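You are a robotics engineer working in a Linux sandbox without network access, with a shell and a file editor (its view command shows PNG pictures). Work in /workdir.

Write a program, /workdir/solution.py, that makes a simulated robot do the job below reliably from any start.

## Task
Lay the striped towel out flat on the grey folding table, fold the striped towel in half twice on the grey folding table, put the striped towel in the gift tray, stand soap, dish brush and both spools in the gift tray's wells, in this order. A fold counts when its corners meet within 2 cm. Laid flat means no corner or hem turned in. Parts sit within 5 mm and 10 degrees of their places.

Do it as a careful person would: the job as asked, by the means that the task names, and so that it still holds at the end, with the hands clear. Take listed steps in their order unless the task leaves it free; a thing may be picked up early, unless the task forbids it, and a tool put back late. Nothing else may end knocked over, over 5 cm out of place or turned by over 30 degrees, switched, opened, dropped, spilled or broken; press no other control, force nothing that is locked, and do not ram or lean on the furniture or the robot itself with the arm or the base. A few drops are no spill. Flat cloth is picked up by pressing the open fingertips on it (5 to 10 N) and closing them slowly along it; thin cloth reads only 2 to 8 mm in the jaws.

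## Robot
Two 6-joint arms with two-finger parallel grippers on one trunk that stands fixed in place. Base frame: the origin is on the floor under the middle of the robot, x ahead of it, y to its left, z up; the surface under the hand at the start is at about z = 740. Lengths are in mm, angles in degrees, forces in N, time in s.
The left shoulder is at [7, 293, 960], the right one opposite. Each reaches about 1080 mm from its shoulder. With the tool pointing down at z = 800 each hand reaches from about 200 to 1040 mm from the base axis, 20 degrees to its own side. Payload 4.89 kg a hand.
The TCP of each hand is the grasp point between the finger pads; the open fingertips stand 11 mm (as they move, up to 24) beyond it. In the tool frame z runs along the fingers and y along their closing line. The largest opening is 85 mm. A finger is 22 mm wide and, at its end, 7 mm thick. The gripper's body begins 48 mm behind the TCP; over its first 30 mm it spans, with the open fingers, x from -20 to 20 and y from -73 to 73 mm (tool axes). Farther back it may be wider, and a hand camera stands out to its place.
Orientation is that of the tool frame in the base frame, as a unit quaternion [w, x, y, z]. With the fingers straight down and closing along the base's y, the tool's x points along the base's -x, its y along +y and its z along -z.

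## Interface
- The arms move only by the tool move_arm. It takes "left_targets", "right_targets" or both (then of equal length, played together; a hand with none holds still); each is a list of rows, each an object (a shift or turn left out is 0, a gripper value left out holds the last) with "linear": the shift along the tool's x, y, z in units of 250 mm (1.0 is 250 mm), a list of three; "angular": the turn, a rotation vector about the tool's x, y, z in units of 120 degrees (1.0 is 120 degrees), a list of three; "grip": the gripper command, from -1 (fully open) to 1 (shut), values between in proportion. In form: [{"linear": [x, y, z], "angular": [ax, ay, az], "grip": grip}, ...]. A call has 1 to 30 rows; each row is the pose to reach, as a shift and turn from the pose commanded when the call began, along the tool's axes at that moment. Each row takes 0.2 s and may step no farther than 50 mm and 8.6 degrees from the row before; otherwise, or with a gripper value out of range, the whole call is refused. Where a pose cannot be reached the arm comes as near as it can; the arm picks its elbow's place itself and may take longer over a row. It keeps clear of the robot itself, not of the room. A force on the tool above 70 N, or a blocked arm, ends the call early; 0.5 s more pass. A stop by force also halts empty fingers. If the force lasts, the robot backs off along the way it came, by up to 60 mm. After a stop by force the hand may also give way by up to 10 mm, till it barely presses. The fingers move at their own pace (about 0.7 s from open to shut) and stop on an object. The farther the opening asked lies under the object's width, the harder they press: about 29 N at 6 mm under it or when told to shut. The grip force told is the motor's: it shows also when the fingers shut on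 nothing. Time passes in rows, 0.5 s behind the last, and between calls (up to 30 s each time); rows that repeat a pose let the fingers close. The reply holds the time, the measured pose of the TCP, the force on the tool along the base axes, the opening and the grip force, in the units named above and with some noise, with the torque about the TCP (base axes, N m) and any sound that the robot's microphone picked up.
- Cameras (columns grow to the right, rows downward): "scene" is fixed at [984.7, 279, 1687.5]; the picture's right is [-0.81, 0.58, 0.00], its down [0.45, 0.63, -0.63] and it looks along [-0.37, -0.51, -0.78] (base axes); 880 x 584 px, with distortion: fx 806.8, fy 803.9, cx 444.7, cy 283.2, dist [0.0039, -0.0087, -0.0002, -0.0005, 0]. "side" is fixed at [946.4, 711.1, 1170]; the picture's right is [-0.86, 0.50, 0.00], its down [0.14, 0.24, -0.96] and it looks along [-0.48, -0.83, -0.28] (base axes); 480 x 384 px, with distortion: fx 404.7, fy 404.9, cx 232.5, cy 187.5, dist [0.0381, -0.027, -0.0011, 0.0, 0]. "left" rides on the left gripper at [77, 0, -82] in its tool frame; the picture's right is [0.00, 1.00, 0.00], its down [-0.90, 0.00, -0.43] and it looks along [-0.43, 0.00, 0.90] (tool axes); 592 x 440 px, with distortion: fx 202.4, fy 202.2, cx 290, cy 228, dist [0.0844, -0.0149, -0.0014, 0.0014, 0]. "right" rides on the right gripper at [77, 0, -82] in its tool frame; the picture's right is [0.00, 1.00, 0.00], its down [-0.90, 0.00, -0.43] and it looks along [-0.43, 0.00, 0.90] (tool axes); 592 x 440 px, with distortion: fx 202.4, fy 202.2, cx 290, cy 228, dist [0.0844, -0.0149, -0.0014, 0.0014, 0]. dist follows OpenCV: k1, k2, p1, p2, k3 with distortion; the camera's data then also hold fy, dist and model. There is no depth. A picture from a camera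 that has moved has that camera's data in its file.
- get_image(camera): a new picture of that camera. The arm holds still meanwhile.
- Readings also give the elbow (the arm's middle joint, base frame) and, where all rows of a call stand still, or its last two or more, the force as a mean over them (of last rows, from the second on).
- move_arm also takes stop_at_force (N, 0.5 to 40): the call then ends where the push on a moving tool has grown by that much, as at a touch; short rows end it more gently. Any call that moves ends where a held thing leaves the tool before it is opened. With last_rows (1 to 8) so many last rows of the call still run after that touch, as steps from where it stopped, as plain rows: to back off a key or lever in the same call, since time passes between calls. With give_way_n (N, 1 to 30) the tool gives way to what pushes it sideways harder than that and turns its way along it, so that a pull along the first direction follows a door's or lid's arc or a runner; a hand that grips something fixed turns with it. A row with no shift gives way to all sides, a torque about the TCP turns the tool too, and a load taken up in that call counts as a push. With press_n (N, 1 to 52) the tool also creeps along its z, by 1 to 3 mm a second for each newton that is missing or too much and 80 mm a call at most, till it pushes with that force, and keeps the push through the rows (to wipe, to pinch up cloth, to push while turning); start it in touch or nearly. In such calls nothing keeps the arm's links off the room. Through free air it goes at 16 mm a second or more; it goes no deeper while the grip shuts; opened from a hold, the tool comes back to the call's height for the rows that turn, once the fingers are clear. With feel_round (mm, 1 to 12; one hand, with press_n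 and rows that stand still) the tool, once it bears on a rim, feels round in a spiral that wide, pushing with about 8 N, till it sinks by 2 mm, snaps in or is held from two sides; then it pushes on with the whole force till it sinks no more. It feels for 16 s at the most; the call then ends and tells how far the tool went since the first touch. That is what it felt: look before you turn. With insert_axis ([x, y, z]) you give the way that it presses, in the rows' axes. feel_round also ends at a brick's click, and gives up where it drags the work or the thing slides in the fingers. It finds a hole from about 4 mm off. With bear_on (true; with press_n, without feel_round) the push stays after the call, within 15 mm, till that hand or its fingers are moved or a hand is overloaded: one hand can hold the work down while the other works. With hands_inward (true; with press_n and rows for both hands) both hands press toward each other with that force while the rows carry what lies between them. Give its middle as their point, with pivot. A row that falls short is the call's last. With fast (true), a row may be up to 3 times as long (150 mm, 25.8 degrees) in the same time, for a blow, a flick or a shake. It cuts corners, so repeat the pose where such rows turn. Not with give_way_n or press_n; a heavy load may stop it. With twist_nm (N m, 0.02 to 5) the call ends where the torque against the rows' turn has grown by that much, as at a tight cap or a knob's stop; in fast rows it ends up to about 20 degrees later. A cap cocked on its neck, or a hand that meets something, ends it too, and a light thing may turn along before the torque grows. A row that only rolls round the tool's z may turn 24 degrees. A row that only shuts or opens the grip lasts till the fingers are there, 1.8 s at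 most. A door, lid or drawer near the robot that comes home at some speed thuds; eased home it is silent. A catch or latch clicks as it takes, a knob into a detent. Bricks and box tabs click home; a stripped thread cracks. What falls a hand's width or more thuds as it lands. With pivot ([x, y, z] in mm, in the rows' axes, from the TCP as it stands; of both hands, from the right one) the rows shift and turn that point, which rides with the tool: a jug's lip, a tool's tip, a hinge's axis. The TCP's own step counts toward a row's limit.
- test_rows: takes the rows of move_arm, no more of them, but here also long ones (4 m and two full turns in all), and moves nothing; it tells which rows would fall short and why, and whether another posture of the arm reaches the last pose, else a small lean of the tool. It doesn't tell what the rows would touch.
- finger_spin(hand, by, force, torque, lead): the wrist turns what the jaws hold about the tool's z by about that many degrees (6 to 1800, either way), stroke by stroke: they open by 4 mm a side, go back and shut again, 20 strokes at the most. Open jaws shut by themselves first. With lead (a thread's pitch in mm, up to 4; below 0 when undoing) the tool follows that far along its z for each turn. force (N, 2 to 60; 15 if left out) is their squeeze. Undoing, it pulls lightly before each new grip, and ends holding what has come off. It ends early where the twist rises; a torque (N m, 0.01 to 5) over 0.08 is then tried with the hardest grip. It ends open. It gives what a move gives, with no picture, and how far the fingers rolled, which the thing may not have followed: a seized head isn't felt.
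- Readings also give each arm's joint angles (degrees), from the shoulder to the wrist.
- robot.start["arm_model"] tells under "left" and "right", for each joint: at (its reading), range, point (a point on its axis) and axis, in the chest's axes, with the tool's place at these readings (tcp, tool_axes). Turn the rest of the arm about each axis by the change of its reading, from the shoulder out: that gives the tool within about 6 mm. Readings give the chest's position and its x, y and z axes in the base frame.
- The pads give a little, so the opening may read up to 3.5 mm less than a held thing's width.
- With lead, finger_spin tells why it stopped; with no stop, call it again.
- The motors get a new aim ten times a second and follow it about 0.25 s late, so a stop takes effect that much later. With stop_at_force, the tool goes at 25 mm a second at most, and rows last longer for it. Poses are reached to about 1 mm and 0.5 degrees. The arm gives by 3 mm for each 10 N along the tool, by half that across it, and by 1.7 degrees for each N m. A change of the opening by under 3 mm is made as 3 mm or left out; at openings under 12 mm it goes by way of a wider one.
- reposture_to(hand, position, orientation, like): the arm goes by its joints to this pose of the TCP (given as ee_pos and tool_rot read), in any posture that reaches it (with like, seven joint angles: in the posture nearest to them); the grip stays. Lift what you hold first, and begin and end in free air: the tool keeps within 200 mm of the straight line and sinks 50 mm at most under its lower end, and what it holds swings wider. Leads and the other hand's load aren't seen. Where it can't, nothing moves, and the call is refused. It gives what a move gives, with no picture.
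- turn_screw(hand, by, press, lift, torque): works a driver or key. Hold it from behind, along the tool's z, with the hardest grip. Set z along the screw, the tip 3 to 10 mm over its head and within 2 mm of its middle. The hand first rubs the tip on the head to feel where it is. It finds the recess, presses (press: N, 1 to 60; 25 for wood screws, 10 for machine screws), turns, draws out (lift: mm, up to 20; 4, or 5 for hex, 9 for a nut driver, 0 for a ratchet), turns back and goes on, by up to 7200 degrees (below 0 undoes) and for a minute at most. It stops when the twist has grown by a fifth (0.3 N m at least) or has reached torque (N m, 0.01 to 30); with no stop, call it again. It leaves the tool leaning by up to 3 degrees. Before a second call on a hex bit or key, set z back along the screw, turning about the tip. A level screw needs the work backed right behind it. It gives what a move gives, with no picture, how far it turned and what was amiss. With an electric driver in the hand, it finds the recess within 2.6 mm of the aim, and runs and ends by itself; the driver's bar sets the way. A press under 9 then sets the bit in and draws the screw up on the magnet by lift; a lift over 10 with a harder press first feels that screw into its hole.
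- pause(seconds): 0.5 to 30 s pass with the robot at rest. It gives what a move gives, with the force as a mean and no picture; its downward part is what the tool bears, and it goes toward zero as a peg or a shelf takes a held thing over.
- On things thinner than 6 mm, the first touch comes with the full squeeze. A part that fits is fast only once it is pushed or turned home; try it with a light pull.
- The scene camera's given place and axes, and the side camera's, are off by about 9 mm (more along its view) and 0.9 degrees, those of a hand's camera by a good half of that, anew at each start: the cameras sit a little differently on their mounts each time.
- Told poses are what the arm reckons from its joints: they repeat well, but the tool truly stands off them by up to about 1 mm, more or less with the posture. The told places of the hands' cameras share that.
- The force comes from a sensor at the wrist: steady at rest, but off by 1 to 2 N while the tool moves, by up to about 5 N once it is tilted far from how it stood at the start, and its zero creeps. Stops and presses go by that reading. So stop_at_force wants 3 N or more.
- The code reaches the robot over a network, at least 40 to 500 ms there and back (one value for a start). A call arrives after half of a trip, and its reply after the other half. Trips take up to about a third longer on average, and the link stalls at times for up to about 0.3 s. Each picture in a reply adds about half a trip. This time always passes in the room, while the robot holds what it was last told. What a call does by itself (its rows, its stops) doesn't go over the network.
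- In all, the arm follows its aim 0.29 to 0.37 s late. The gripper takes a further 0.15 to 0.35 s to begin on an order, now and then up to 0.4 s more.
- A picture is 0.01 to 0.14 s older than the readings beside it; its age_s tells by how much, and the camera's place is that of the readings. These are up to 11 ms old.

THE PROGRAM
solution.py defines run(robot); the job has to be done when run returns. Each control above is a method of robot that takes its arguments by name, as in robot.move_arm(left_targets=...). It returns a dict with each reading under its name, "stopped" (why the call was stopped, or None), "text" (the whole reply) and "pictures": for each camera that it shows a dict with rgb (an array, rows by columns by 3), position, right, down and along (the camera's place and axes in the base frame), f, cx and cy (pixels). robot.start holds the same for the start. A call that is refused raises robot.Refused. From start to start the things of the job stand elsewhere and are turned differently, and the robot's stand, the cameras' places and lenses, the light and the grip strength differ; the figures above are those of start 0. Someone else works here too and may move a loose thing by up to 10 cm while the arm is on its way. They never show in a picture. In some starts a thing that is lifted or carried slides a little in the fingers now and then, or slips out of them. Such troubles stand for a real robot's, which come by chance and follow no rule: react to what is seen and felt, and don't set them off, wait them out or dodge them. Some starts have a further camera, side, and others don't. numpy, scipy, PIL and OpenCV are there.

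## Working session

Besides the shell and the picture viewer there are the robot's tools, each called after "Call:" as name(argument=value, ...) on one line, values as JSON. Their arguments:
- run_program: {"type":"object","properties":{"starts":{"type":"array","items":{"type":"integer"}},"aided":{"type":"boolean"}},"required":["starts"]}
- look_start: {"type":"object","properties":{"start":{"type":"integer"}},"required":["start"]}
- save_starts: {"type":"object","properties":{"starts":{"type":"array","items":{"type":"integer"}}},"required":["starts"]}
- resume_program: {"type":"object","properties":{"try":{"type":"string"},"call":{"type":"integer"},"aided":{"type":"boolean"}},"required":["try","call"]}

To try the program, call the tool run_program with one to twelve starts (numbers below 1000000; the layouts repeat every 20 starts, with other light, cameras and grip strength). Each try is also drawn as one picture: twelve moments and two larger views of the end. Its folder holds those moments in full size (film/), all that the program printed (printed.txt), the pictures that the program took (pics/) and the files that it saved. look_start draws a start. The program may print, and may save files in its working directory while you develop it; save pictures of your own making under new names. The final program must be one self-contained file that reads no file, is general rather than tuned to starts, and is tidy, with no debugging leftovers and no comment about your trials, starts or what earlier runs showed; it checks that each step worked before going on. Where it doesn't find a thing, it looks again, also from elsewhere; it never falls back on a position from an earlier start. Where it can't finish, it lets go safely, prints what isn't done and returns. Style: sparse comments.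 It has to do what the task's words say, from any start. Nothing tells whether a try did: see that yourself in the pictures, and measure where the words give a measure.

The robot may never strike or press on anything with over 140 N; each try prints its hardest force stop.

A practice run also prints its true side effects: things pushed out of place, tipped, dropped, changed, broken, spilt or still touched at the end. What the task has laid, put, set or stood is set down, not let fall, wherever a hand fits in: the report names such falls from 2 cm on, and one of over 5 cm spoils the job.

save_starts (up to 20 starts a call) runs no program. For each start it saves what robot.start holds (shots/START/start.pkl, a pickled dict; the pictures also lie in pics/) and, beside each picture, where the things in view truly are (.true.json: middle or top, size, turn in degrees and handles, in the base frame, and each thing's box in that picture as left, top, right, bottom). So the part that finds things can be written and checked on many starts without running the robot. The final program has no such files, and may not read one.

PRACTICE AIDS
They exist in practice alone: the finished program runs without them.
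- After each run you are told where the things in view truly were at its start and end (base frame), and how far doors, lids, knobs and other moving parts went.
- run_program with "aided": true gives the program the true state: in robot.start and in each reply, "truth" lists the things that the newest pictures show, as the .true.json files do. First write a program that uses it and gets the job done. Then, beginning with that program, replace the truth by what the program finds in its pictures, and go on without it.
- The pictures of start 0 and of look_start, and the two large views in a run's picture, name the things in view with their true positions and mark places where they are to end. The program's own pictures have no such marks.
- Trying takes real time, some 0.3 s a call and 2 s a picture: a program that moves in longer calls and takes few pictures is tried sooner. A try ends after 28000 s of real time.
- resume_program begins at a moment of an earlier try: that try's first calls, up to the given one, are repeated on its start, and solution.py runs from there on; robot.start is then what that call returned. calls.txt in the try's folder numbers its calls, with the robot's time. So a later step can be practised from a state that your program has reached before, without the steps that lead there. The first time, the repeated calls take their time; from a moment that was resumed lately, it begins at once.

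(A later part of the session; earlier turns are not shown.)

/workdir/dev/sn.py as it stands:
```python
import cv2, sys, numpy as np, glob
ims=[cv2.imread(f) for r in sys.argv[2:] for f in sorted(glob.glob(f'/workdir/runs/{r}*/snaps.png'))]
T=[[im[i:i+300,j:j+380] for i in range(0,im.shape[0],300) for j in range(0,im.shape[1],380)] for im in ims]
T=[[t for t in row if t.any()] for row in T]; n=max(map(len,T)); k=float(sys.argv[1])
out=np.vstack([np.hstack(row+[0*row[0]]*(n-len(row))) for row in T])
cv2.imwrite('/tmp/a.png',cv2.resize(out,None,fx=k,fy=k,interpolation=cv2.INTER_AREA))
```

```bash
cd /workdir && cat dev/x2.py dev/e21.py dev/e20.py dev/debug.py dev/build.sh dev/lg.sh; cat src/40_tray.py | head -40
```

```text
class Lab:
    """fold-2 experiments from a resumed state"""
    pics = False
    def __init__(s, robot, run="044"):
        s.job, s.rig = resumed(robot, run); s.t0 = time.time()
        s.rig.move({"left": moved(s.rig.aim["left"])})
        C = tw(s.rig); c = true(s.rig, "striped towel", "corners")[0][:, :2].mean(0)
        s.pack = s.job.see_pack(c, TABLE + 5); s.label()
    def label(s):
        C = tw(s.rig, "F1"); top = (0, 3) if C[[0, 3], 2].sum() > C[[1, 2], 2].sum() else (1, 2); low = (1, 2) if top == (0, 3) else (0, 3)
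        near = lambda p: sorted(p, key=lambda i: C[i, 0])
        s.order = [near(top)[0], near(low)[0], near(low)[1], near(top)[1]]  # OB IB IT OT
        s.last = C[s.order]
    def show(s, tag, delta=False):
        C = tw(s.rig, tag)[s.order]
        D = C - s.last if delta else C - np.r_[C[:, :2].mean(0), C[:, 2].min()]
        d = C[:, None] - C
        say("%-9s" % tag, D.round().astype(int).tolist().__repr__().replace(" ", ""), "" if delta else "xy %.0f 3d %.0f" % (np.linalg.norm(d[..., :2], axis=2).max(), np.linalg.norm(d, axis=2).max()),
            "top %.0f" % (true(s.rig, "striped towel", "top_z")[0] - 740), "w", *[round(s.rig.width(h), 1) for h in HANDS])
        s.last = C
        if s.pics and not delta or tag == "pinched" and s.pics: cv2.imwrite("x_%s.png" % tag, bgr(s.rig.look("left").rgb))
        return C
    def fold2(s, opening=66, force=12, to=0, stages=1, inset=22, far=170, bias=3, slant=0, lean=40, drag=55, splay=0):
        job, rig, pack = s.job, s.rig, s.pack
        places = [pack.at(u, pack.extent(1, u).mean() + bias + k * slant / 2) for u, k in ((pack.high[0] - inset, 1), (pack.high[0] - far, -1))]
        half, toward, centre = WIDE / 2 + 7, -X[:2], vec(max(job.middle[0], 600), job.middle[1])
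        hold = {h: pose(at_height(p, TABLE + 40), wrap(2 * bearing(pack.along)) / 2, opening=opening) for h, p in zip(HANDS, places)}
        best = None
        for turns in product((0, -180, 180), repeat=2):
            H = {h: p + pose(0 * Z, t, (0, 0), 0) for (h, p), t in zip(hold.items(), turns)}
            path = job.lay_path(H, centre + (half / 2 - 7) * toward, toward, half - opening / 2 + 5, drag, lean)
            H, *path = [{h: p + pose(0 * Z, 0, (0, SIDE[h] * splay), 0) for h, p in leg.items()} for leg in (H, *path)]
            path.append({h: moved(p, -45 * axes_of(p)[:, 2]) for h, p in path[-1].items()})
            room = rig.clearance(H, *path, skip=1, enough=3)
            room = min(room, 12) + 5 * (abs(wrap(H['left'][3] + 90)) < 20)
            if best is None or room > best[0] + 3: best = room, H, path
        room, hold, path = best
        say("room %.0f" % room)
        rig.travel(**{h: moved(p, 50 * Z, opening) for h, p in hold.items()})
        if stages > 1:
            job.pinch({h: (p, (0, 0)) for h, p in hold.items()}, force, True)
            rig.move({h: moved(rig.aim[h], 3 * Z, 80) for h in HANDS})
        job.pinch({h: (p, (0, 0)) for h, p in hold.items()}, force, True); s.show("pinched", True)
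        rig.move(*path[:2], pace=25, hold=6); s.show("hanging")
        if lean > 45:
            rig.move(*path[2:-3], {h: p + pose(0 * Z, 0, 0.9 * (40 - lean) * toward, 0) for h, p in path[-3].items()}, {h: p + pose(0 * Z, 0, (40 - lean) * toward, 0) for h, p in path[-2].items()}, pace=22); s.show("laid40")
        rig.move(*(path[-2:-1] if lean > 45 else path[2:-1]), pace=22); s.show("laid")
        rig.grip(left=24, right=24); rig.move(path[-1], pace=15); job.put_down(); s.show("F2")
    def rub(s, hand, xy, shift, force, opening=0, yaw=0, tag=""):
        rig = s.rig
        p = pose(at_height(xy, TABLE + tip_reach(opening) + 12), yaw, opening=opening)
        rig.must({hand: moved(p, 40 * Z, opening)}, {hand: p}, pace=30)
        rig.move({hand: p}, hold=int(6 + 22 / force), press_n=force)
        z = rig.at(hand)[2] - tip_reach(opening) - TABLE
        rig.move({hand: moved(rig.aim[hand], at_height(shift, 0))}, pace=4, hold=2, press_n=force)
        f = rig.force(hand)
        rig.move({hand: moved(rig.aim[hand], 40 * Z)})
        s.show("rub %s %s %.1fN z%.1f f%s" % (tag, shift, force, z, f), True)
def dart(job, ring, opening, inset=12, force=8):
    rig = job.rig
    a, b = sorted(ring, key=lambda p: p[1])[:2]; d = unit(b - a); inward = unit(ring.mean(0) - (a + b) / 2)
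    p = pose(at_height((a + b) / 2 + inset * inward, TABLE + 40), wrap(2 * (bearing(d) - 90 - 90)) / 2 + 90, opening=opening)
    C = tw(rig); rig.travel(right=moved(p, 40 * Z, opening))
    job.pinch({"right": (p, (0, 0))}, force); D = tw(rig); w = rig.width("right")
    rig.move({"right": moved(rig.aim["right"], 3 * Z)}); rig.grip(right=24); rig.move({"right": moved(rig.aim["right"], 70 * Z)}); E = tw(rig)
    i = np.argsort(C[:, 1])[:2]; i = i[np.argsort(C[i, 0])]
    say("dart w%.1f" % w, (D - C)[i].round().tolist(), "after", (E - C)[i].round().tolist(), "top", true(rig, "striped towel", "top_z")[0] - 740)
def f1show(rig, flat):
    C = tw(rig, "F1"); top = (0, 3) if flat[0, 1] > flat[1, 1] else (1, 2); low = (1, 2) if top == (0, 3) else (0, 3)
    t, l = (sorted(p, key=lambda i: flat[i, 0]) for p in (top, low))
    say("F1 du", (C[t, 1] - C[l, 1]).round(), "top longer", ((C[t, 0] - C[l, 0]) * (-1, 1)).round(), "z", (C[t, 2] - 741).round(), (C[l, 2] - 741).round(), "top", true(rig, "striped towel", "top_z")[0] - 740)
    return [t[0], l[0], l[1], t[1]]
def zig(s, w=60, force=10, margin=12, press=5, inset=22, far=170, arc=48, short=0, hover=0):
    job, rig, pack = s.job, s.rig, s.pack
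    C0 = s.last.copy(); hem = min(C0[2:, :2] @ pack.across)
    places = [pack.at(pack.high[0] - k, hem - margin - w / 2) for k in (inset, far)]
    yaw = wrap(2 * bearing(pack.along)) / 2
    hold = {h: pose(at_height(p, TABLE + 40), (yaw % 180) - 180 * (h == "left"), opening=w) for h, p in zip(HANDS, places)}
    offset = (C0[2:, :2].mean(0) - places[0]) @ np.c_[pack.across, pack.along]
    free = WIDE - margin - w
    path = job.lay_path(hold, vec(690 - free, job.middle[1]), -X[:2], free + 5, 55, 0)
    path[-1] = moved_all(path[-1], 12 * Z)
    log("room", rig.clearance(hold, *path, skip=1), hold)
    rig.travel(**{h: moved(p, 50 * Z, w) for h, p in hold.items()})
    job.pinch({h: (p, (0, 0)) for h, p in hold.items()}, force, True); s.show("pinched", True)
    rig.move(*path[:2], pace=25, hold=4); s.show("hanging")
    rig.move(*path[2:], pace=22); s.show("laid")
    rig.move(moved_all({h: rig.aim[h] for h in HANDS}, vec(45, 0, arc - 22)), pace=12); C = s.show("mid")
    if s.pics: cv2.imwrite("x_mid_r.png", bgr(rig.look("right").rgb))
    goal = C[:2, :2].mean(0) - offset - (w / 2 + short, 0)
    by = goal - rig.aim["left"][:2]
    end = {h: pose(at_height(rig.aim[h][:2] + by, TABLE + 25 + 8), rig.aim[h][3]) for h in HANDS}
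    rig.move(moved_all(end, vec(-22, 0, arc - 14)), moved_all(end, vec(-6, 0, 14)), end, pace=10); s.show("down")
    if press: rig.move({h: moved(rig.aim[h]) for h in HANDS}, hold=5, press_n=press)
    rig.move(*({h: moved(rig.aim[h], vec(k / 2, 0, tip_reach(k) - tip_reach(0) + hover), k) for h in HANDS} for k in np.linspace(16, w, 5)), **({"press_n": press} if press else {})); s.show("opened")
    rig.move({h: moved(rig.aim[h], 90 * Z) for h in HANDS}); s.show("F2")
Lab.zig = zig
def side(s, name="x_side.png"):
    c = s.last[:, :2].mean(0)
    v = s.rig.look_at(vec(c[0] - 60, c[1], 745), [("left", d, -90, (0, k)) for d in (125, 140) for k in (35, 25, 10)])
    if v: cv2.imwrite(name, bgr(v.rgb))
Lab.side = side
def grab(s, opening=65, force=10, inset=22, far=170, bias=-0.5):
    job, rig, pack = s.job, s.rig, s.pack
    places = [pack.at(u, pack.extent(1, u).mean() + bias) for u in (pack.high[0] - inset, pack.high[0] - far)]
    yaw = wrap(2 * bearing(pack.along)) / 2
    s.hold = {h: pose(at_height(p, TABLE + 40), (yaw % 180) - 180 * (h == "left"), opening=opening) for h, p in zip(HANDS, places)}
    rig.travel(**{h: moved(p, 50 * Z, opening) for h, p in s.hold.items()})
    job.pinch({h: (p, (0, 0)) for h, p in s.hold.items()}, force, True); s.show("pinched", True)
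def relay(s, first, last=40, sign=-1, drag=55, side=0, hang=False, pace=22, spread=0):
    """lift and lay again; leans are toward the way of the drag"""
    job, rig = s.job, s.rig; y = job.middle[1]; half = (s.hold["left"][1] - s.hold["right"][1]) / 2 + spread
    end = 600 + sign * 62 - (30 if sign > 0 else 0)
    def at(back, height, lean, dy=0):
        tip = vec(end - sign * back, y + dy, TABLE + height); axis = vec(sign * np.sin(np.radians(lean)), 0, np.cos(np.radians(lean)))
        return {h: pose(tip + 25 * axis + SIDE[h] * half * Y, -90 * SIDE[h], (sign * lean, 0)) for h in HANDS}
    L = 108; now = rig.aim["left"]
    up = {h: pose(at_height(rig.aim[h][:2] + (np.sign(s.last[:, 0].mean() - now[0]) * 70 if now[2] < 800 and abs(now[3+1]) > 5 else 0, 0), TABLE + L + 50), rig.aim[h][3]) for h in HANDS}
    rig.move(up, at(L + drag + 20, L + 25, first, -side), pace=25, hold=5)
    if hang: s.show("hang %d" % first)
    rig.move(at(L + drag - 55, L - 20, first, -side * 0.6), at(20, 30, last), at(0, 14, last), pace=pace); s.show("lay %d %d %d s%d" % (sign, first, last, side))
def release(s):
    rig = s.rig
    rig.grip(left=24, right=24); rig.move({h: moved(rig.aim[h], -45 * axes_of(rig.aim[h])[:, 2]) for h in HANDS}, pace=15); s.job.put_down(); s.show("F2")
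Lab.grab, Lab.relay, Lab.release = grab, relay, release
SNAPS = []
def snap(s, tag, cam="scene", half=150):
    p = s.rig.robot.get_image(camera=cam)["pictures"][cam]
    c = at_height(s.focus, 770) - p["position"]; d = [c @ p[k] for k in ("right", "down", "along")]
    u, v, r = p["cx"] + p["f"] * d[0] / d[2], p["cy"] + p["f"] * d[1] / d[2], p["f"] * half / d[2]
    k = 190 / r / 1.25
    im = cv2.warpAffine(bgr(np.asarray(p["rgb"])), np.array([[k, 0, 190 - k * u], [0, k, 150 - k * v]]), (380, 300), flags=cv2.INTER_CUBIC)
    keep(im, tag)
def keep(im, tag):
    cv2.putText(im, tag, (4, 14), 0, 0.5, (0, 0, 255), 1, cv2.LINE_AA); SNAPS.append(im)
    L = SNAPS + [0 * im] * (-len(SNAPS) % 4)
    cv2.imwrite("snaps.png", np.vstack([np.hstack(L[i:i + 4]) for i in range(0, len(L), 4)]))
def topview(s, tag, dist=280, hand="left"):
    v = s.rig.look_at(at_height(s.focus, 745), [(hand, dist, 0, (0, 0))])
    g = Grid(s.focus, vec(149.5, 189.5), 1.0); im = bgr(v.sample(v.rgb, g.points(747))[0])
    for k, p in enumerate(tw(s.rig)[s.order]): cv2.circle(im, px(g, p), 3, (0, 0, 255), 1); cv2.putText(im, str(k), tuple(np.add(px(g, p), (5, -3)).tolist()), 0, 0.35, (0, 0, 255))
    keep(im, tag); return v
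Lab.snap, Lab.top = snap, topview
def jaws(lab, tag, hand="left", k=2.6):
    rig = lab.rig; v = rig.look(hand); uv = v.project(rig.at(hand) + rig.axes(hand) @ vec(11, 0, 24))
    keep(cv2.warpAffine(bgr(v.rgb), np.array([[k, 0, 190 - k * uv[0]], [0, k, 150 - k * uv[1]]]), (380, 300), flags=cv2.INTER_CUBIC), tag)
def trial(lab, c, face, w, lean, inset, force):
    job, rig = lab.job, lab.rig
    c = job.top_corner(c, TABLE + 5, 25)
    p = pose(at_height(c.at(inset, face + w / 2), TABLE + 40), bearing(c.along), -lean * c.inward, w)
    rig.travel(TABLE + 80, right=moved(p, 25 * Z, w))
    job.pinch({"right": (p, (0, 0))}, force, True); w1 = rig.width("right"); low = rig.aim["right"].copy()
    r = rig.move({"right": moved(low, at_height(25 * c.inward, 70))}, pace=18, hold=2); tag = "f%d w%d l%.1f i%d %dN: %.1f %.1f" % (face, w, lean, inset, force, w1, rig.width("right")); say(tag, r); jaws(lab, tag, "right")
    rig.move({"right": moved(low, at_height(-10 * c.inward, 10))}, pace=18); rig.move({"right": moved(low, at_height(-24 * c.inward, 8), 40)}); rig.move({"right": moved(rig.aim["right"], 60 * Z)})
V = [(-4, 44, 2.5, 12, 8), (3, 42, 0, 14, 8), (-4, 34, 3, 12, 8), (3, 32, 0, 19, 6)]
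def run(robot):
    lab = Lab(robot); k = variant(4)
    a, b = V[k], V[(k + 1) % 4]
    trial(lab, lab.pack.corner(0, 1), *a); trial(lab, lab.pack.corner(0, 0), *b); trial(lab, lab.pack.corner(0, 1), *a); trial(lab, lab.pack.corner(0, 0), *b)
    say("real %.0f" % (time.time() - lab.t0))
def run(robot):
    lab = Lab(robot); job = lab.job; lab.focus = lab.pack.middle - (50, 0); job.drags = (25, 5)
    pack = job.fold_across(lab.pack); lab.show("F2"); say("ok", bool(pack), "%.0f" % lab.rig.state["clock"]); lab.top("F2")
    pack = pack or job.see_pack(lab.focus, TABLE + 10); say("CALLS see calls.txt", lab.rig.state["clock"], "crease", pack.crease())
    job.stow(pack); lab.show("stowed"); lab.focus = job.tray.bay(); lab.top("bay", hand="right")
    say("real %.0f" % (time.time() - lab.t0))

# ---- dev only
import time, os, pickle, json
np.set_printoptions(suppress=True, precision=1, linewidth=200)
_logf = open("log.txt", "a", buffering=1)
def log(*a): print(*a, file=_logf)
def say(*a): print(*a); log(*a)
_move = Rig.move
def _logged(s, *legs, **kw):
    t = time.time(); r = _move(s, *legs, **kw)
    hs = [h for h in HANDS if any(h in l for l in legs)]
    log("  [%.1f|%.1fs]" % (s.state["clock"], time.time() - t), kw, r, *["%s p%s y%.0f l%s f%s w%.1f" % (h[0], s.at(h), s.aim[h][3], s.aim[h][4:6].round(), s.force(h), s.width(h)) for h in hs])
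    if r == "fell short": log("SHORT", s.state["text"][:100], s.state["text"].split("chest axes")[1][60:500])
    return r
Rig.move = _logged
_look = Rig.look
VIEWS = []
def _looked(s, hand):
    v = _look(s, hand); VIEWS.append(None)
    v.index = len(VIEWS) - 1
    log("  look", hand, v.index, "w%.0f" % s.width(hand))
    with open("view%03d.pkl" % v.index, "wb") as f:
        p = dict(v.picture); p["rgb"] = cv2.imencode(".png", np.ascontiguousarray(p["rgb"]), [cv2.IMWRITE_PNG_COMPRESSION, 1])[1]
        pickle.dump((p, hand, {h: m.copy() for h, m in s.mounts.items()}, s.width(hand), s.state.get("truth"), s.state["clock"]), f)
    return v
Rig.look = _looked
def true(rig, name, key):
    t = rig.state.get("truth") or []
    return [np.array(o[key]) for o in t if o["name"] == name and key in o]
def tw(rig, tag="", loud=False):
    if not true(rig, "striped towel", "own_corners"): return None
    C = true(rig, "striped towel", "own_corners")[0]
    d = np.linalg.norm(C[:, None] - C, axis=2)
    (say if loud else log)("TOWEL", tag, C.astype(int).tolist(), "open", true(rig, "striped towel", "lies_open")[0].item(), "top", true(rig, "striped towel", "top_z")[0], "sides", d[[0, 1, 2, 3], [1, 2, 3, 0]].round(), "diag", d[[0, 1], [2, 3]].round())
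    return C
def layout():
    return int(os.getcwd().split("start")[-1]) % 20
def known(name, key):
    return [np.array(t[key]) for t in json.load(open(f"/workdir/shots/{layout()}/pics/000_scene.true.json"))["things"] if t["name"] == name and key in t]
def variant(n):
    k = 0
    while True:
        try:
            os.close(os.open("/workdir/dev/var/%d" % k, os.O_CREAT | os.O_EXCL)); say("VARIANT", k % n); return k % n
        except FileExistsError: k += 1
def bgr(im): return np.ascontiguousarray(im[:, :, ::-1])
def px(g, xy): return tuple(np.round(g.cell(xy))[::-1].astype(int).tolist())
NOTES = [0]
NAMES = {'soap': 'round soap', 'dish brush': 'dish brush', 'spool': 'yarn spool'}
def round_(x): return round(float(x), 2)
def _note(s, tag, cloth=None, corners=None, part=None, kind=None, foot=None, mark=None):
    if getattr(s, "parts_mode", False):
        if foot is not None: part = Part(kind, foot + kind.height / 2 * Z)
        extra = ""
        if part is not None:
            T = [o for o in s.rig.state.get("truth") or [] if o["name"] == NAMES[part.kind.name]]
            if T: o = min(T, key=lambda o: length(o["centre"] - part.middle)); extra = "true-est %s tilt %s" % (o["centre"] - part.middle, o.get("tilt"))
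        return log("NOTE %.0f" % s.rig.state["clock"], tag, extra)
    C = tw(s.rig, "%.0fs " % s.rig.state["clock"] + tag)
    if mark is not None and C is not None: log('   MARK', mark.hem, '%.2f' % mark.score, [(i, (p[:2] - mark.xy).round().astype(int).tolist(), int(p[2] - 740)) for i, p in enumerate(C) if length(p[:2] - mark.xy) < 45])
    if C is None: log("NOTE", s.rig.state["clock"], tag)
    if cloth is not None:
        log("   corners", [(c.xy.round().tolist(), c.hem, round(c.score, 2)) for c in (corners or [])[:6]])
        im = drawcloth(cloth.views, cloth, C, corners, 0.8)
        g = cloth.grid; m = (cloth.points.min(0) + cloth.points.max(0)) / 2
        i, j = np.clip(g.cell(m).astype(int) - (130, 180), 0, np.maximum(np.array(g.shape) - (260, 360), 0))
        im = im[i:i + 260, j:j + 360].copy(); cv2.putText(im, tag, (4, 250), 0, 0.5, (0, 0, 0), 1, cv2.LINE_AA)
        cv2.imwrite("note%03d.png" % NOTES[0], im); NOTES[0] += 1
Job.note = _note
def drawcloth(v,c,C=None,corners=None,minscore=0.6):
    g=c.grid; vs=v if isinstance(v,list) else [v]
    im=np.zeros((*g.shape,3),np.uint8); best=np.zeros(g.shape); P=g.points(742)
    for v in vs:
        t,s=v.sample(v.rgb,P); near=s/np.linalg.norm(P-v.pose()[0],axis=2); im[near>best]=t[near>best]; best=np.maximum(best,near)
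    im=bgr(im)
    cs,_=cv2.findContours(np.uint8(c.mask),cv2.RETR_LIST,cv2.CHAIN_APPROX_NONE); cv2.drawContours(im,cs,-1,(0,255,0),1)
    if C is not None:
        for k,p in enumerate(C): cv2.circle(im,px(g,p),4,(0,0,255),1); cv2.putText(im,str(k),tuple(np.add(px(g,p),(5,-3)).tolist()),0,0.35,(0,0,255))
    for k in corners or []:
        if k.score>minscore:
            col=(255,0,255) if k.hem else (0,140,255)
            cv2.line(im,px(g,k.xy),px(g,k.at(34,0)),col,2); cv2.line(im,px(g,k.xy),px(g,k.at(0,54)),col,1)
            cv2.putText(im,'%.0f'%(k.score*100),px(g,k.at(-22,-22)),0,0.45,(0,0,0),1,cv2.LINE_AA)
    return im
def mism(rig, tag):
    C = tw(rig, tag)
    if C is not None: say("%.0f" % rig.state["clock"], tag, "01", (C[0] - C[1])[:2], "32", (C[3] - C[2])[:2], "03", (C[0] - C[3])[:2], "12", (C[1] - C[2])[:2], "top", true(rig, "striped towel", "top_z")[0])
    return C
def resumed(robot, run):
    job = Job(robot); rig = job.rig
    place, mounts, rig.wall, job.edge, job.middle, _ = pickle.load(open(f"/workdir/runs/{run}_start{os.getcwd().split('start')[-1]}/job.pkl", "rb"))
    job.tray = Tray(*place); rig.back = job.edge + 690; rig.mounts.update(mounts)
    return job, rig
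def quad(rig, tag):
    C = tw(rig, tag); say(tag, (C - np.r_[C[:, :2].mean(0), C[:, 2].min()]).round().astype(int).tolist().__repr__().replace(" ", ""), "max %.0f" % np.linalg.norm(C[:, None] - C, axis=2).max(), "top %.0f" % true(rig, "striped towel", "top_z")[0], "w", *[round(rig.width(h), 1) for h in HANDS])
    return C
def moved_all(leg, by): return {h: moved(p, by) for h, p in leg.items()}
Job.test_error = lambda s: 0
def packlog(job, pack, tag, reach):
    C = tw(job.rig, tag); U = np.c_[C[:, :2] @ pack.along - pack.high[0], C[:, :2] @ pack.across - pack.high[1], C[:, 2] - 740]
    say(tag, "size", pack.high - pack.low, "ang %.0f" % bearing(pack.along), "true", U.round().astype(int).tolist().__repr__().replace(" ", ""),
        "hem", *["%.1f/%.2f" % (pack.hem(u, reach)[0] - pack.high[1], pack.hem(u, reach)[1]) for u in (pack.high[0] - 22, pack.low[0] + 25)], "max %.0f" % np.linalg.norm(C[:, None] - C, axis=2).max())
#!/bin/sh
cd /workdir; cat src/*.py dev/debug.py "$@" > solution.py; python3 -m py_compile solution.py && wc -l solution.py
python3 dev/lint.py
#!/bin/sh
grep -E "TOWEL|MARK|SHORT|short|NOTE" /workdir/runs/$1*/log.txt | sed 's/ open .* top / top /; s/ sides.*//; s/^TOWEL //; s/, /,/g; s/np.float64//g; s/array//g' | awk '/MARK/{print substr(prev,1,index(prev,"[[")-1) $0; prev=""; next} {if(prev!="")print prev; prev=$0} END{print prev}' | cut -c1-220
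class Tray:
    """The gift tray; in its own frame the wells lie along the +x side, the largest at +y."""

    PLATE, RIM, FLOOR = TABLE + 19, TABLE + 23, TABLE + 5
    BAY = vec(-33.7, 0), vec(86, 119)
    WELLS = [(vec(89, y), r) for y, r in ((85.6, 28), (15.7, 23.5), (-44.2, 17.5), (-96, 17.5))]

    def __init__(self, x, y, yaw):
        self.place, self.turn = vec(x, y, yaw), turn(Z, yaw)

    def world(self, points):
        return np.asarray(points, float) @ self.turn.T + at_height(self.place, 0)

    def local(self, points):
        return (np.asarray(points, float)[..., :2] - self.place[:2]) @ self.turn[:2, :2]

    def distance(self, points):
        return np.linalg.norm(np.maximum(np.abs(self.local(points)) - 126, 0), axis=-1)

    def depth_in_bay(self, points):
        return (self.BAY[1] - np.abs(self.local(points) - self.BAY[0])).min(-1)

    def bay(self):
        return self.world(at_height(self.BAY[0], 0))[:2]

    def well(self, index):
        return self.world(at_height(self.WELLS[index][0], self.PLATE))

    @classmethod
    def edges(cls):
        """Points on the upper edges of the wells and the bay, and the ways to their brighter side."""
        ring = np.array([at_height(heading(a), 0) for a in range(0, 360, 12)])
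        points, normals = [at_height(c, cls.PLATE) + r * ring for c, r in cls.WELLS], [ring] * 4
        middle, half = (at_height(v, 0) for v in cls.BAY)
        for normal, z in ((X, cls.PLATE), (-X, cls.RIM), (Y, cls.RIM), (-Y, cls.RIM)):
            points.append(middle + z * Z + half * (normal + np.linspace(-0.88, 0.88, 22)[:, None] * np.cross(normal, Z)))
            normals.append(np.tile(normal, (22, 1)))
        return np.vstack(points), np.vstack(normals)

    def refine(self, views, mounts=None, reaches=(16, 10, 6, 3, 2.5)):
```

```bash
cd /workdir && rm -f dev/var/* && sh dev/build.sh dev/x2.py dev/e21.py; cat dev/e17.py; cat shots/0/pics/000_scene.true.json | head -c 1800
```

```text
1731 solution.py
ATTR? self drags 1277
def run(robot):
    job = Job(robot); rig = job.rig
    k = variant(12)
    job.survey_room()
    with open("job.pkl", "wb") as f: pickle.dump((job.tray.place, rig.mounts, rig.wall, job.edge, job.middle, rig.aim), f)
    fl = job.note
    def note(tag, *a, **kw):
        if rig.state["clock"] > 900 and tag.startswith("flatten"): raise StopIteration
        fl(tag, *a, **kw)
    job.note = note
    for cycle in range(3):
        j = k + cycle
        job.shift = (4, 2.5)[j % 2]; job.bias = [(3.5, 3.5), (4.5, 1.5), (4.5, 1.5)][j % 3]; job.second = [(66, 10), (78, 10)][(j // 2) % 2]
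        try:
            ring = job.flatten(); flat = tw(rig, "FLAT"); say("FLAT %.0f" % rig.state["clock"], job.shift, job.bias, job.second)
            pack = job.see_pack(job.fold_long(ring), TABLE + 5); log("PARAM", job.shift, *job.bias, *job.second); f1show(rig, flat)
            if abs(pack.size[0] - 195) < 25:
                log("F1VIEWS", len(VIEWS) - 1); job.close_ups([pack.at(pack.high[0], v) for v in (pack.low[1], pack.high[1])], TABLE + 4)
                pack = job.see_pack(job.fold_across(pack), TABLE + 10); log("F2VIEWS", len(VIEWS) - 1); quad(rig, "F2")
                job.close_ups([pack.at(u, pack.high[1]) for u in (pack.low[0], pack.high[0])], TABLE + 7)
                corner = at_height(pack.at(*pack.high), TABLE + 5)
                rig.look_at(corner, [("left", d, -90, (0, a)) for d in (125, 145) for a in (30, 15)])
                rig.look_at(corner, [(h, d, y, (a, 0)) for d in (125, 145) for a in (35, 20) for h, y in (("left", 0), ("left", -90))])
            if rig.state["clock"] > 620: break
            job.unfold(pack)
        except Trouble as e:
            say(e); job.put_down(); rig.retreat()
        except StopIteration: return say("time cap")
{"time_s": 0.0, "things": [{"name": "striped towel", "centre": [558.0, -14.0, 760.0], "corners": [[452.0, -63.0, 741.0], [518.0, -115.0, 761.0], [636.0, 9.0, 778.0], [548.0, 107.0, 753.0]], "top_z": 803.0, "own_corners": [[542.0, 93.0, 741.0], [626.0, -5.0, 741.0], [462.0, -39.0, 741.0], [627.0, 32.0, 744.0]], "lies_open": 0.19, "box": [545, 368, 662, 516]}, {"name": "grey folding table", "top": [688.0, 53.0, 740.0], "size": [1370.0, 700.0], "yaw": -90.0}, {"name": "gift tray", "top": [508.0, -312.0, 745.0], "size": [234.0, 168.0], "yaw": -90.0}, {"name": "round soap", "centre": [530.0, -500.0, 757.0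], "size": [53.0, 53.0, 34.0], "yaw": -119.0, "tilt": 0, "foot_top_z": [740.0, 774.0], "box": [375, 187, 409, 224]}, {"name": "dish brush", "centre": [845.0, -483.0, 771.0], "size": [44.0, 44.0, 63.0], "yaw": 74.0, "tilt": 0, "foot_top_z": [740.0, 803.0], "box": [198, 279, 235, 325]}, {"name": "yarn spool", "centre": [667.0, -540.0, 765.0], "size": [32.0, 32.0, 50.0], "yaw": -45.0, "tilt": 0, "foot_top_z": [740.0, 790.0], "box": [291, 206, 316, 243]}, {"name": "yarn spool", "centre": [865.0, -356.0, 765.0], "size": [32.0, 32.0, 50.0], "yaw": -21.0, "tilt": 0, "foot_top_z": [740.0, 790.0], "box": [228, 350, 260, 390]}, {"name": "gift tray", "centre": [542.0, -312.0, 752.0], "size": [250.0, 252.0, 24.0], "yaw": -90.0, "tilt": 0, "foot_top_z": [740.0, 764.0], "box": [339, 195, 566, 392]}]}
```

Call:
resume_program(try="044_start51", call=98, aided=true)

```text
start 51: the program ran to its end; ended at 282 s after 47 calls; force stops 0; side effects: none; picture: runs/067_start51/film.png
truly, at the start (base frame, mm): striped towel middle [518.0, 6.0, 762.0], its own corners [[488.0, 132.0, 741.0], [568.0, 45.0, 741.0], [446.0, -28.0, 750.0], [547.0, 80.0, 774.0]], 25% lying open; grey folding table top [688.0, 103.0, 740.0], turned -90.0 degrees; gift tray top [508.0, -262.0, 745.0], turned -90.0 degrees; round soap middle [736.0, -474.0, 757.0], turned -164.0 degrees; dish brush middle [517.0, -532.0, 771.0], turned -169.0 degrees; yarn spool middle [383.0, -456.0, 765.0], turned 178.0 degrees; yarn spool middle [502.0, -453.0, 765.0], turned -135.0 degrees; gift tray middle [542.0, -262.0, 752.0], turned -90.0 degrees
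truly, at the end (base frame, mm): striped towel middle [586.0, 111.0, 743.0], its own corners [[444.0, 189.0, 748.0], [446.0, 192.0, 743.0], [711.0, 218.0, 741.0], [708.0, 211.0, 749.0]], 50% lying open; grey folding table top [688.0, 103.0, 740.0], turned -90.0 degrees; gift tray top [508.0, -262.0, 745.0], turned -90.0 degrees; round soap middle [736.0, -474.0, 757.0], turned -164.0 degrees; dish brush middle [517.0, -532.0, 771.0], turned -169.0 degrees; yarn spool middle [383.0, -456.0, 765.0], turned 178.0 degrees; yarn spool middle [502.0, -453.0, 765.0], turned -135.0 degrees; folded baby jumper middle [524.0, 655.0, 802.0], turned -90.0 degrees; gift tray middle [542.0, -262.0, 752.0], turned -90.0 degrees
VARIANT 0
f-4 w44 l2.5 i12 8N: 3.7 3.7 None
f3 w42 l0.0 i14 8N: 0.0 0.0 None
f-4 w44 l2.5 i12 8N: 3.7 3.7 None
f3 w42 l0.0 i14 8N: 0.0 0.0 None
real 127
```

Call:
resume_program(try="044_start51", call=98, aided=true)

```text
start 51: the program ran to its end; ended at 283 s after 47 calls; force stops 0; side effects: none; picture: runs/068_start51/film.png
truly, at the start (base frame, mm): striped towel middle [518.0, 6.0, 762.0], its own corners [[488.0, 132.0, 741.0], [568.0, 45.0, 741.0], [446.0, -28.0, 750.0], [547.0, 80.0, 774.0]], 25% lying open; grey folding table top [688.0, 103.0, 740.0], turned -90.0 degrees; gift tray top [508.0, -262.0, 745.0], turned -90.0 degrees; round soap middle [736.0, -474.0, 757.0], turned -164.0 degrees; dish brush middle [517.0, -532.0, 771.0], turned -169.0 degrees; yarn spool middle [383.0, -456.0, 765.0], turned 178.0 degrees; yarn spool middle [502.0, -453.0, 765.0], turned -135.0 degrees; gift tray middle [542.0, -262.0, 752.0], turned -90.0 degrees
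truly, at the end (base frame, mm): striped towel middle [594.0, 116.0, 744.0], its own corners [[454.0, 196.0, 747.0], [458.0, 198.0, 743.0], [724.0, 209.0, 741.0], [719.0, 204.0, 749.0]], 46% lying open; grey folding table top [688.0, 103.0, 740.0], turned -90.0 degrees; gift tray top [508.0, -262.0, 745.0], turned -90.0 degrees; round soap middle [736.0, -474.0, 757.0], turned -164.0 degrees; dish brush middle [517.0, -532.0, 771.0], turned -169.0 degrees; yarn spool middle [383.0, -456.0, 765.0], turned 178.0 degrees; yarn spool middle [502.0, -453.0, 765.0], turned -135.0 degrees; folded baby jumper middle [524.0, 655.0, 802.0], turned -90.0 degrees; gift tray middle [542.0, -262.0, 752.0], turned -90.0 degrees
VARIANT 1
f3 w42 l0.0 i14 8N: 3.7 3.7 None
f-4 w34 l3.0 i12 8N: 0.0 0.0 None
f3 w42 l0.0 i14 8N: 8.7 0.9 None
f-4 w34 l3.0 i12 8N: 0.0 0.0 None
real 119
```

```bash
cd /workdir && python3 dev/sn.py 1 067 068; grep -E "press_n|MARK" runs/067*/log.txt | cut -c1-170 | head -20
```

```text
   MARK 0 0.97 []
  [204.3|4.0s] {'hold': 7, 'press_n': 8} None r p[674.6  46.4 763.1] y90 l[ 2. -0.] f[ 0.  -1.1  8.1] w45.0
  [207.7|8.0s] {'press_n': 8} None r p[674.2  47.3 766. ] y90 l[ 3. -0.] f[-1.8 -0.9  8.2] w3.7
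   MARK 1 0.57 []
  [224.9|4.0s] {'hold': 7, 'press_n': 8} None r p[441.6  75.  764.3] y90 l[-1.  0.] f[ 0.8 -2.3  8.1] w41.2
  [227.7|7.3s] {'press_n': 8} None r p[441.9  74.9 766.4] y89 l[-1.  0.] f[ 2.2 -0.7  8.2] w0.0
   MARK 0 0.74 []
  [247.1|3.3s] {'hold': 7, 'press_n': 8} None r p[686.5  74.8 763.1] y90 l[ 2. -0.] f[-0.2 -1.4  8.1] w44.3
  [255.1|20.6s] {'press_n': 8} None r p[686.8  75.5 765.9] y90 l[ 2. -0.] f[-0.3  1.   7.9] w3.7
   MARK 1 0.55 []
  [272.0|3.3s] {'hold': 7, 'press_n': 8} None r p[457.7  74.8 764.8] y90 l[-0.  0.] f[ 0.  -1.1  7.3] w40.9
  [274.8|6.3s] {'press_n': 8} None r p[458.2  75.3 766.5] y90 l[-1.  0.] f[ 1.1 -1.1  9.1] w0.0
```

View /tmp/a.png

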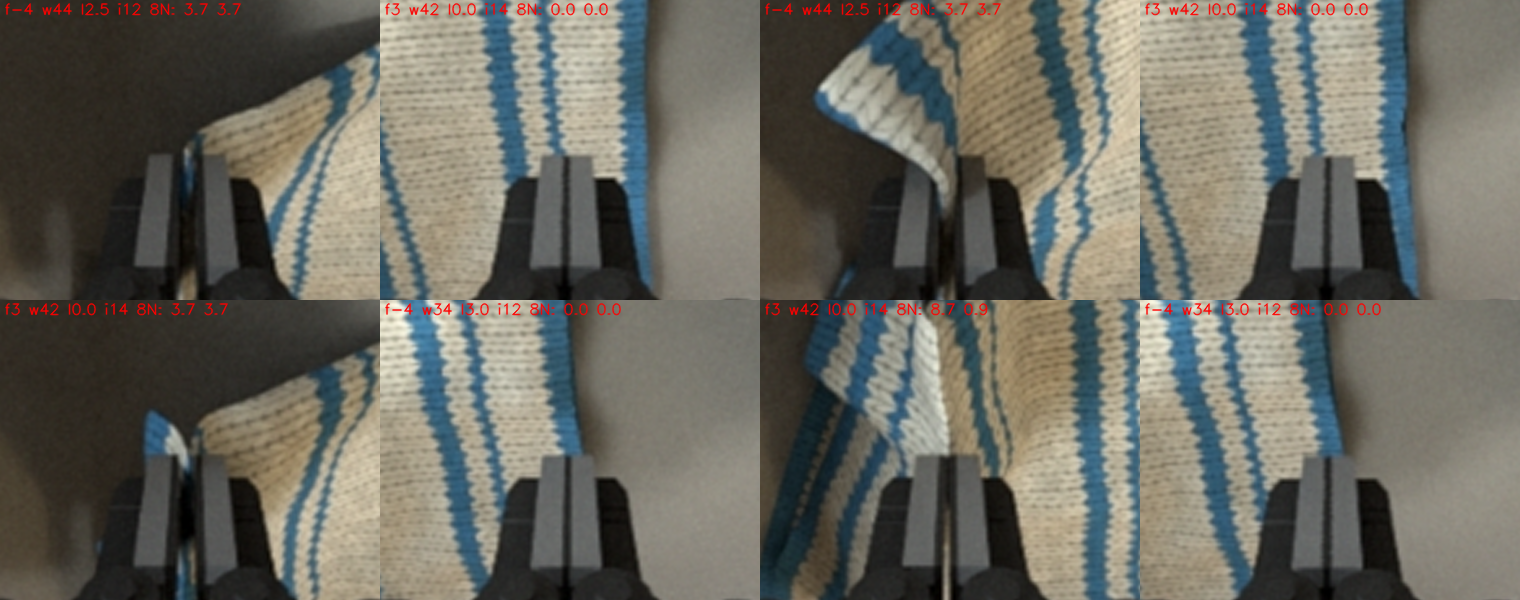

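```bash
cd /workdir && for r in 063 064 065; do echo == $r; sh dev/lg.sh $r | cut -c1-170 | tail -24; done; python3 dev/sn.py 1 065
```

```text
== 063
 [[426,232,748],[431,232,743],[697,228,741],[692,229,749]] top 750.0
F1 [[426,232,748],[431,232,743],[697,228,741],[692,229,749]] top 750.0
 [[426,232,748],[431,232,743],[697,228,741],[692,229,749]] top 750.0
pinched [[430,233,747],[435,233,743],[697,227,741],[694,228,746]] top 750.0
 [[430,233,748],[435,233,743],[699,227,741],[695,228,748]] top 749.0
off [[430,233,748],[435,233,743],[699,227,741],[695,228,748]] top 749.0
 [[430,233,748],[435,233,743],[699,227,741],[695,228,748]] top 749.0
 [[430,233,748],[435,233,743],[699,227,741],[695,228,748]] top 749.0
pinched [[431,234,747],[436,234,743],[700,224,741],[696,223,744]] top 752.0
off [[431,233,748],[435,234,743],[700,226,741],[446,242,764]] top 774.0
== 064
 [[426,232,748],[431,232,743],[697,228,741],[692,229,749]] top 750.0
F1 [[426,232,748],[431,232,743],[697,228,741],[692,229,749]] top 750.0
197s top    MARK 1 0.96 [(0,[-2.0,0.0],(8.0)),(1,[2.0,0.0],(3.0))]
200s top    MARK 0 0.98 [(2,[5.0,-3.0],(1.0)),(3,[0.0,-2.0],(9.0))]
203s top    MARK 0 0.97 []

== 065
F1 [[426,232,748],[431,232,743],[697,228,741],[692,229,749]] top 750.0
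197s top    MARK 1 0.96 [(0,[-2,0],8),(1,[2,0],3)]
200s top    MARK 0 0.98 [(2,[5,-3],1),(3,[0,-2],9)]
202s top    MARK 0 0.97 []
217s pinched [[436,231,748],[439,231,743],[698,225,741],[688,225,742]] top 751.0
220s flight    MARK 1 0.98 [(0,[-4,-2],8),(1,[-2,-2],3)]
228s turned [[437,231,748],[439,231,743],[636,154,743],[437,232,758]] top 782.0
240s loose {'left': (([633.4,154.4]),(0.9534164067253545))} [[437,231,746],[439,231,743],[636,154,743],[434,234,748]] top 783.0
245s top    MARK 0 0.95 [(0,[5,-2],6),(1,[7,-2],3),(3,[2,1],8)]
247s top    MARK 0 0.97 [(2,[0,-1],3)]
259s pinched [[437,231,747],[439,231,743],[629,166,740],[436,235,748]] top 783.0
261s flight    MARK 0 0.97 [(0,[1,-4],7),(1,[3,-4],3),(3,[0,0],8)]
269s turned [[437,231,747],[439,231,743],[461,239,761],[436,235,749]] top 781.0
281s loose {} [[437,231,746],[439,231,743],[456,240,756],[436,235,748]] top 781.0
285s top    MARK 0 0.89 [(0,[-11,-5],6),(1,[-9,-5],3),(2,[8,4],16),(3,[-12,-1],8)]
285s fold2 [[0.0,0.0],[-8.0,-0.0],[4.0,0.0]] spread 12.3 size [199.9 120.3] [[437,231,746],[439,231,743],[456,240,756],[436,235,748]] top 781.0
F2 [[437,231,746],[439,231,743],[456,240,756],[436,235,748]] top 781.0
 [[437,231,746],[439,231,743],[456,240,756],[436,235,748]] top 781.0
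287s stow drag 25 lean 0 [[437,231,746],[439,231,743],[456,240,756],[436,235,748]] top 781.0
298s stow pinched [[434,233,746],[436,231,743],[458,243,758],[434,237,748]] top 770.0
301s stow up [[510,235,790],[516,236,793],[497,243,816],[502,235,794]] top 909.0
310s stow down [[424,-165,758],[425,-166,751],[443,-160,764],[423,-167,759]] top 777.0
stowed [[423,-166,751],[425,-168,748],[444,-160,762],[423,-168,754]] top 767.0
 [[423,-166,751],[425,-168,748],[444,-160,762],[423,-168,754]] top 767.0
```

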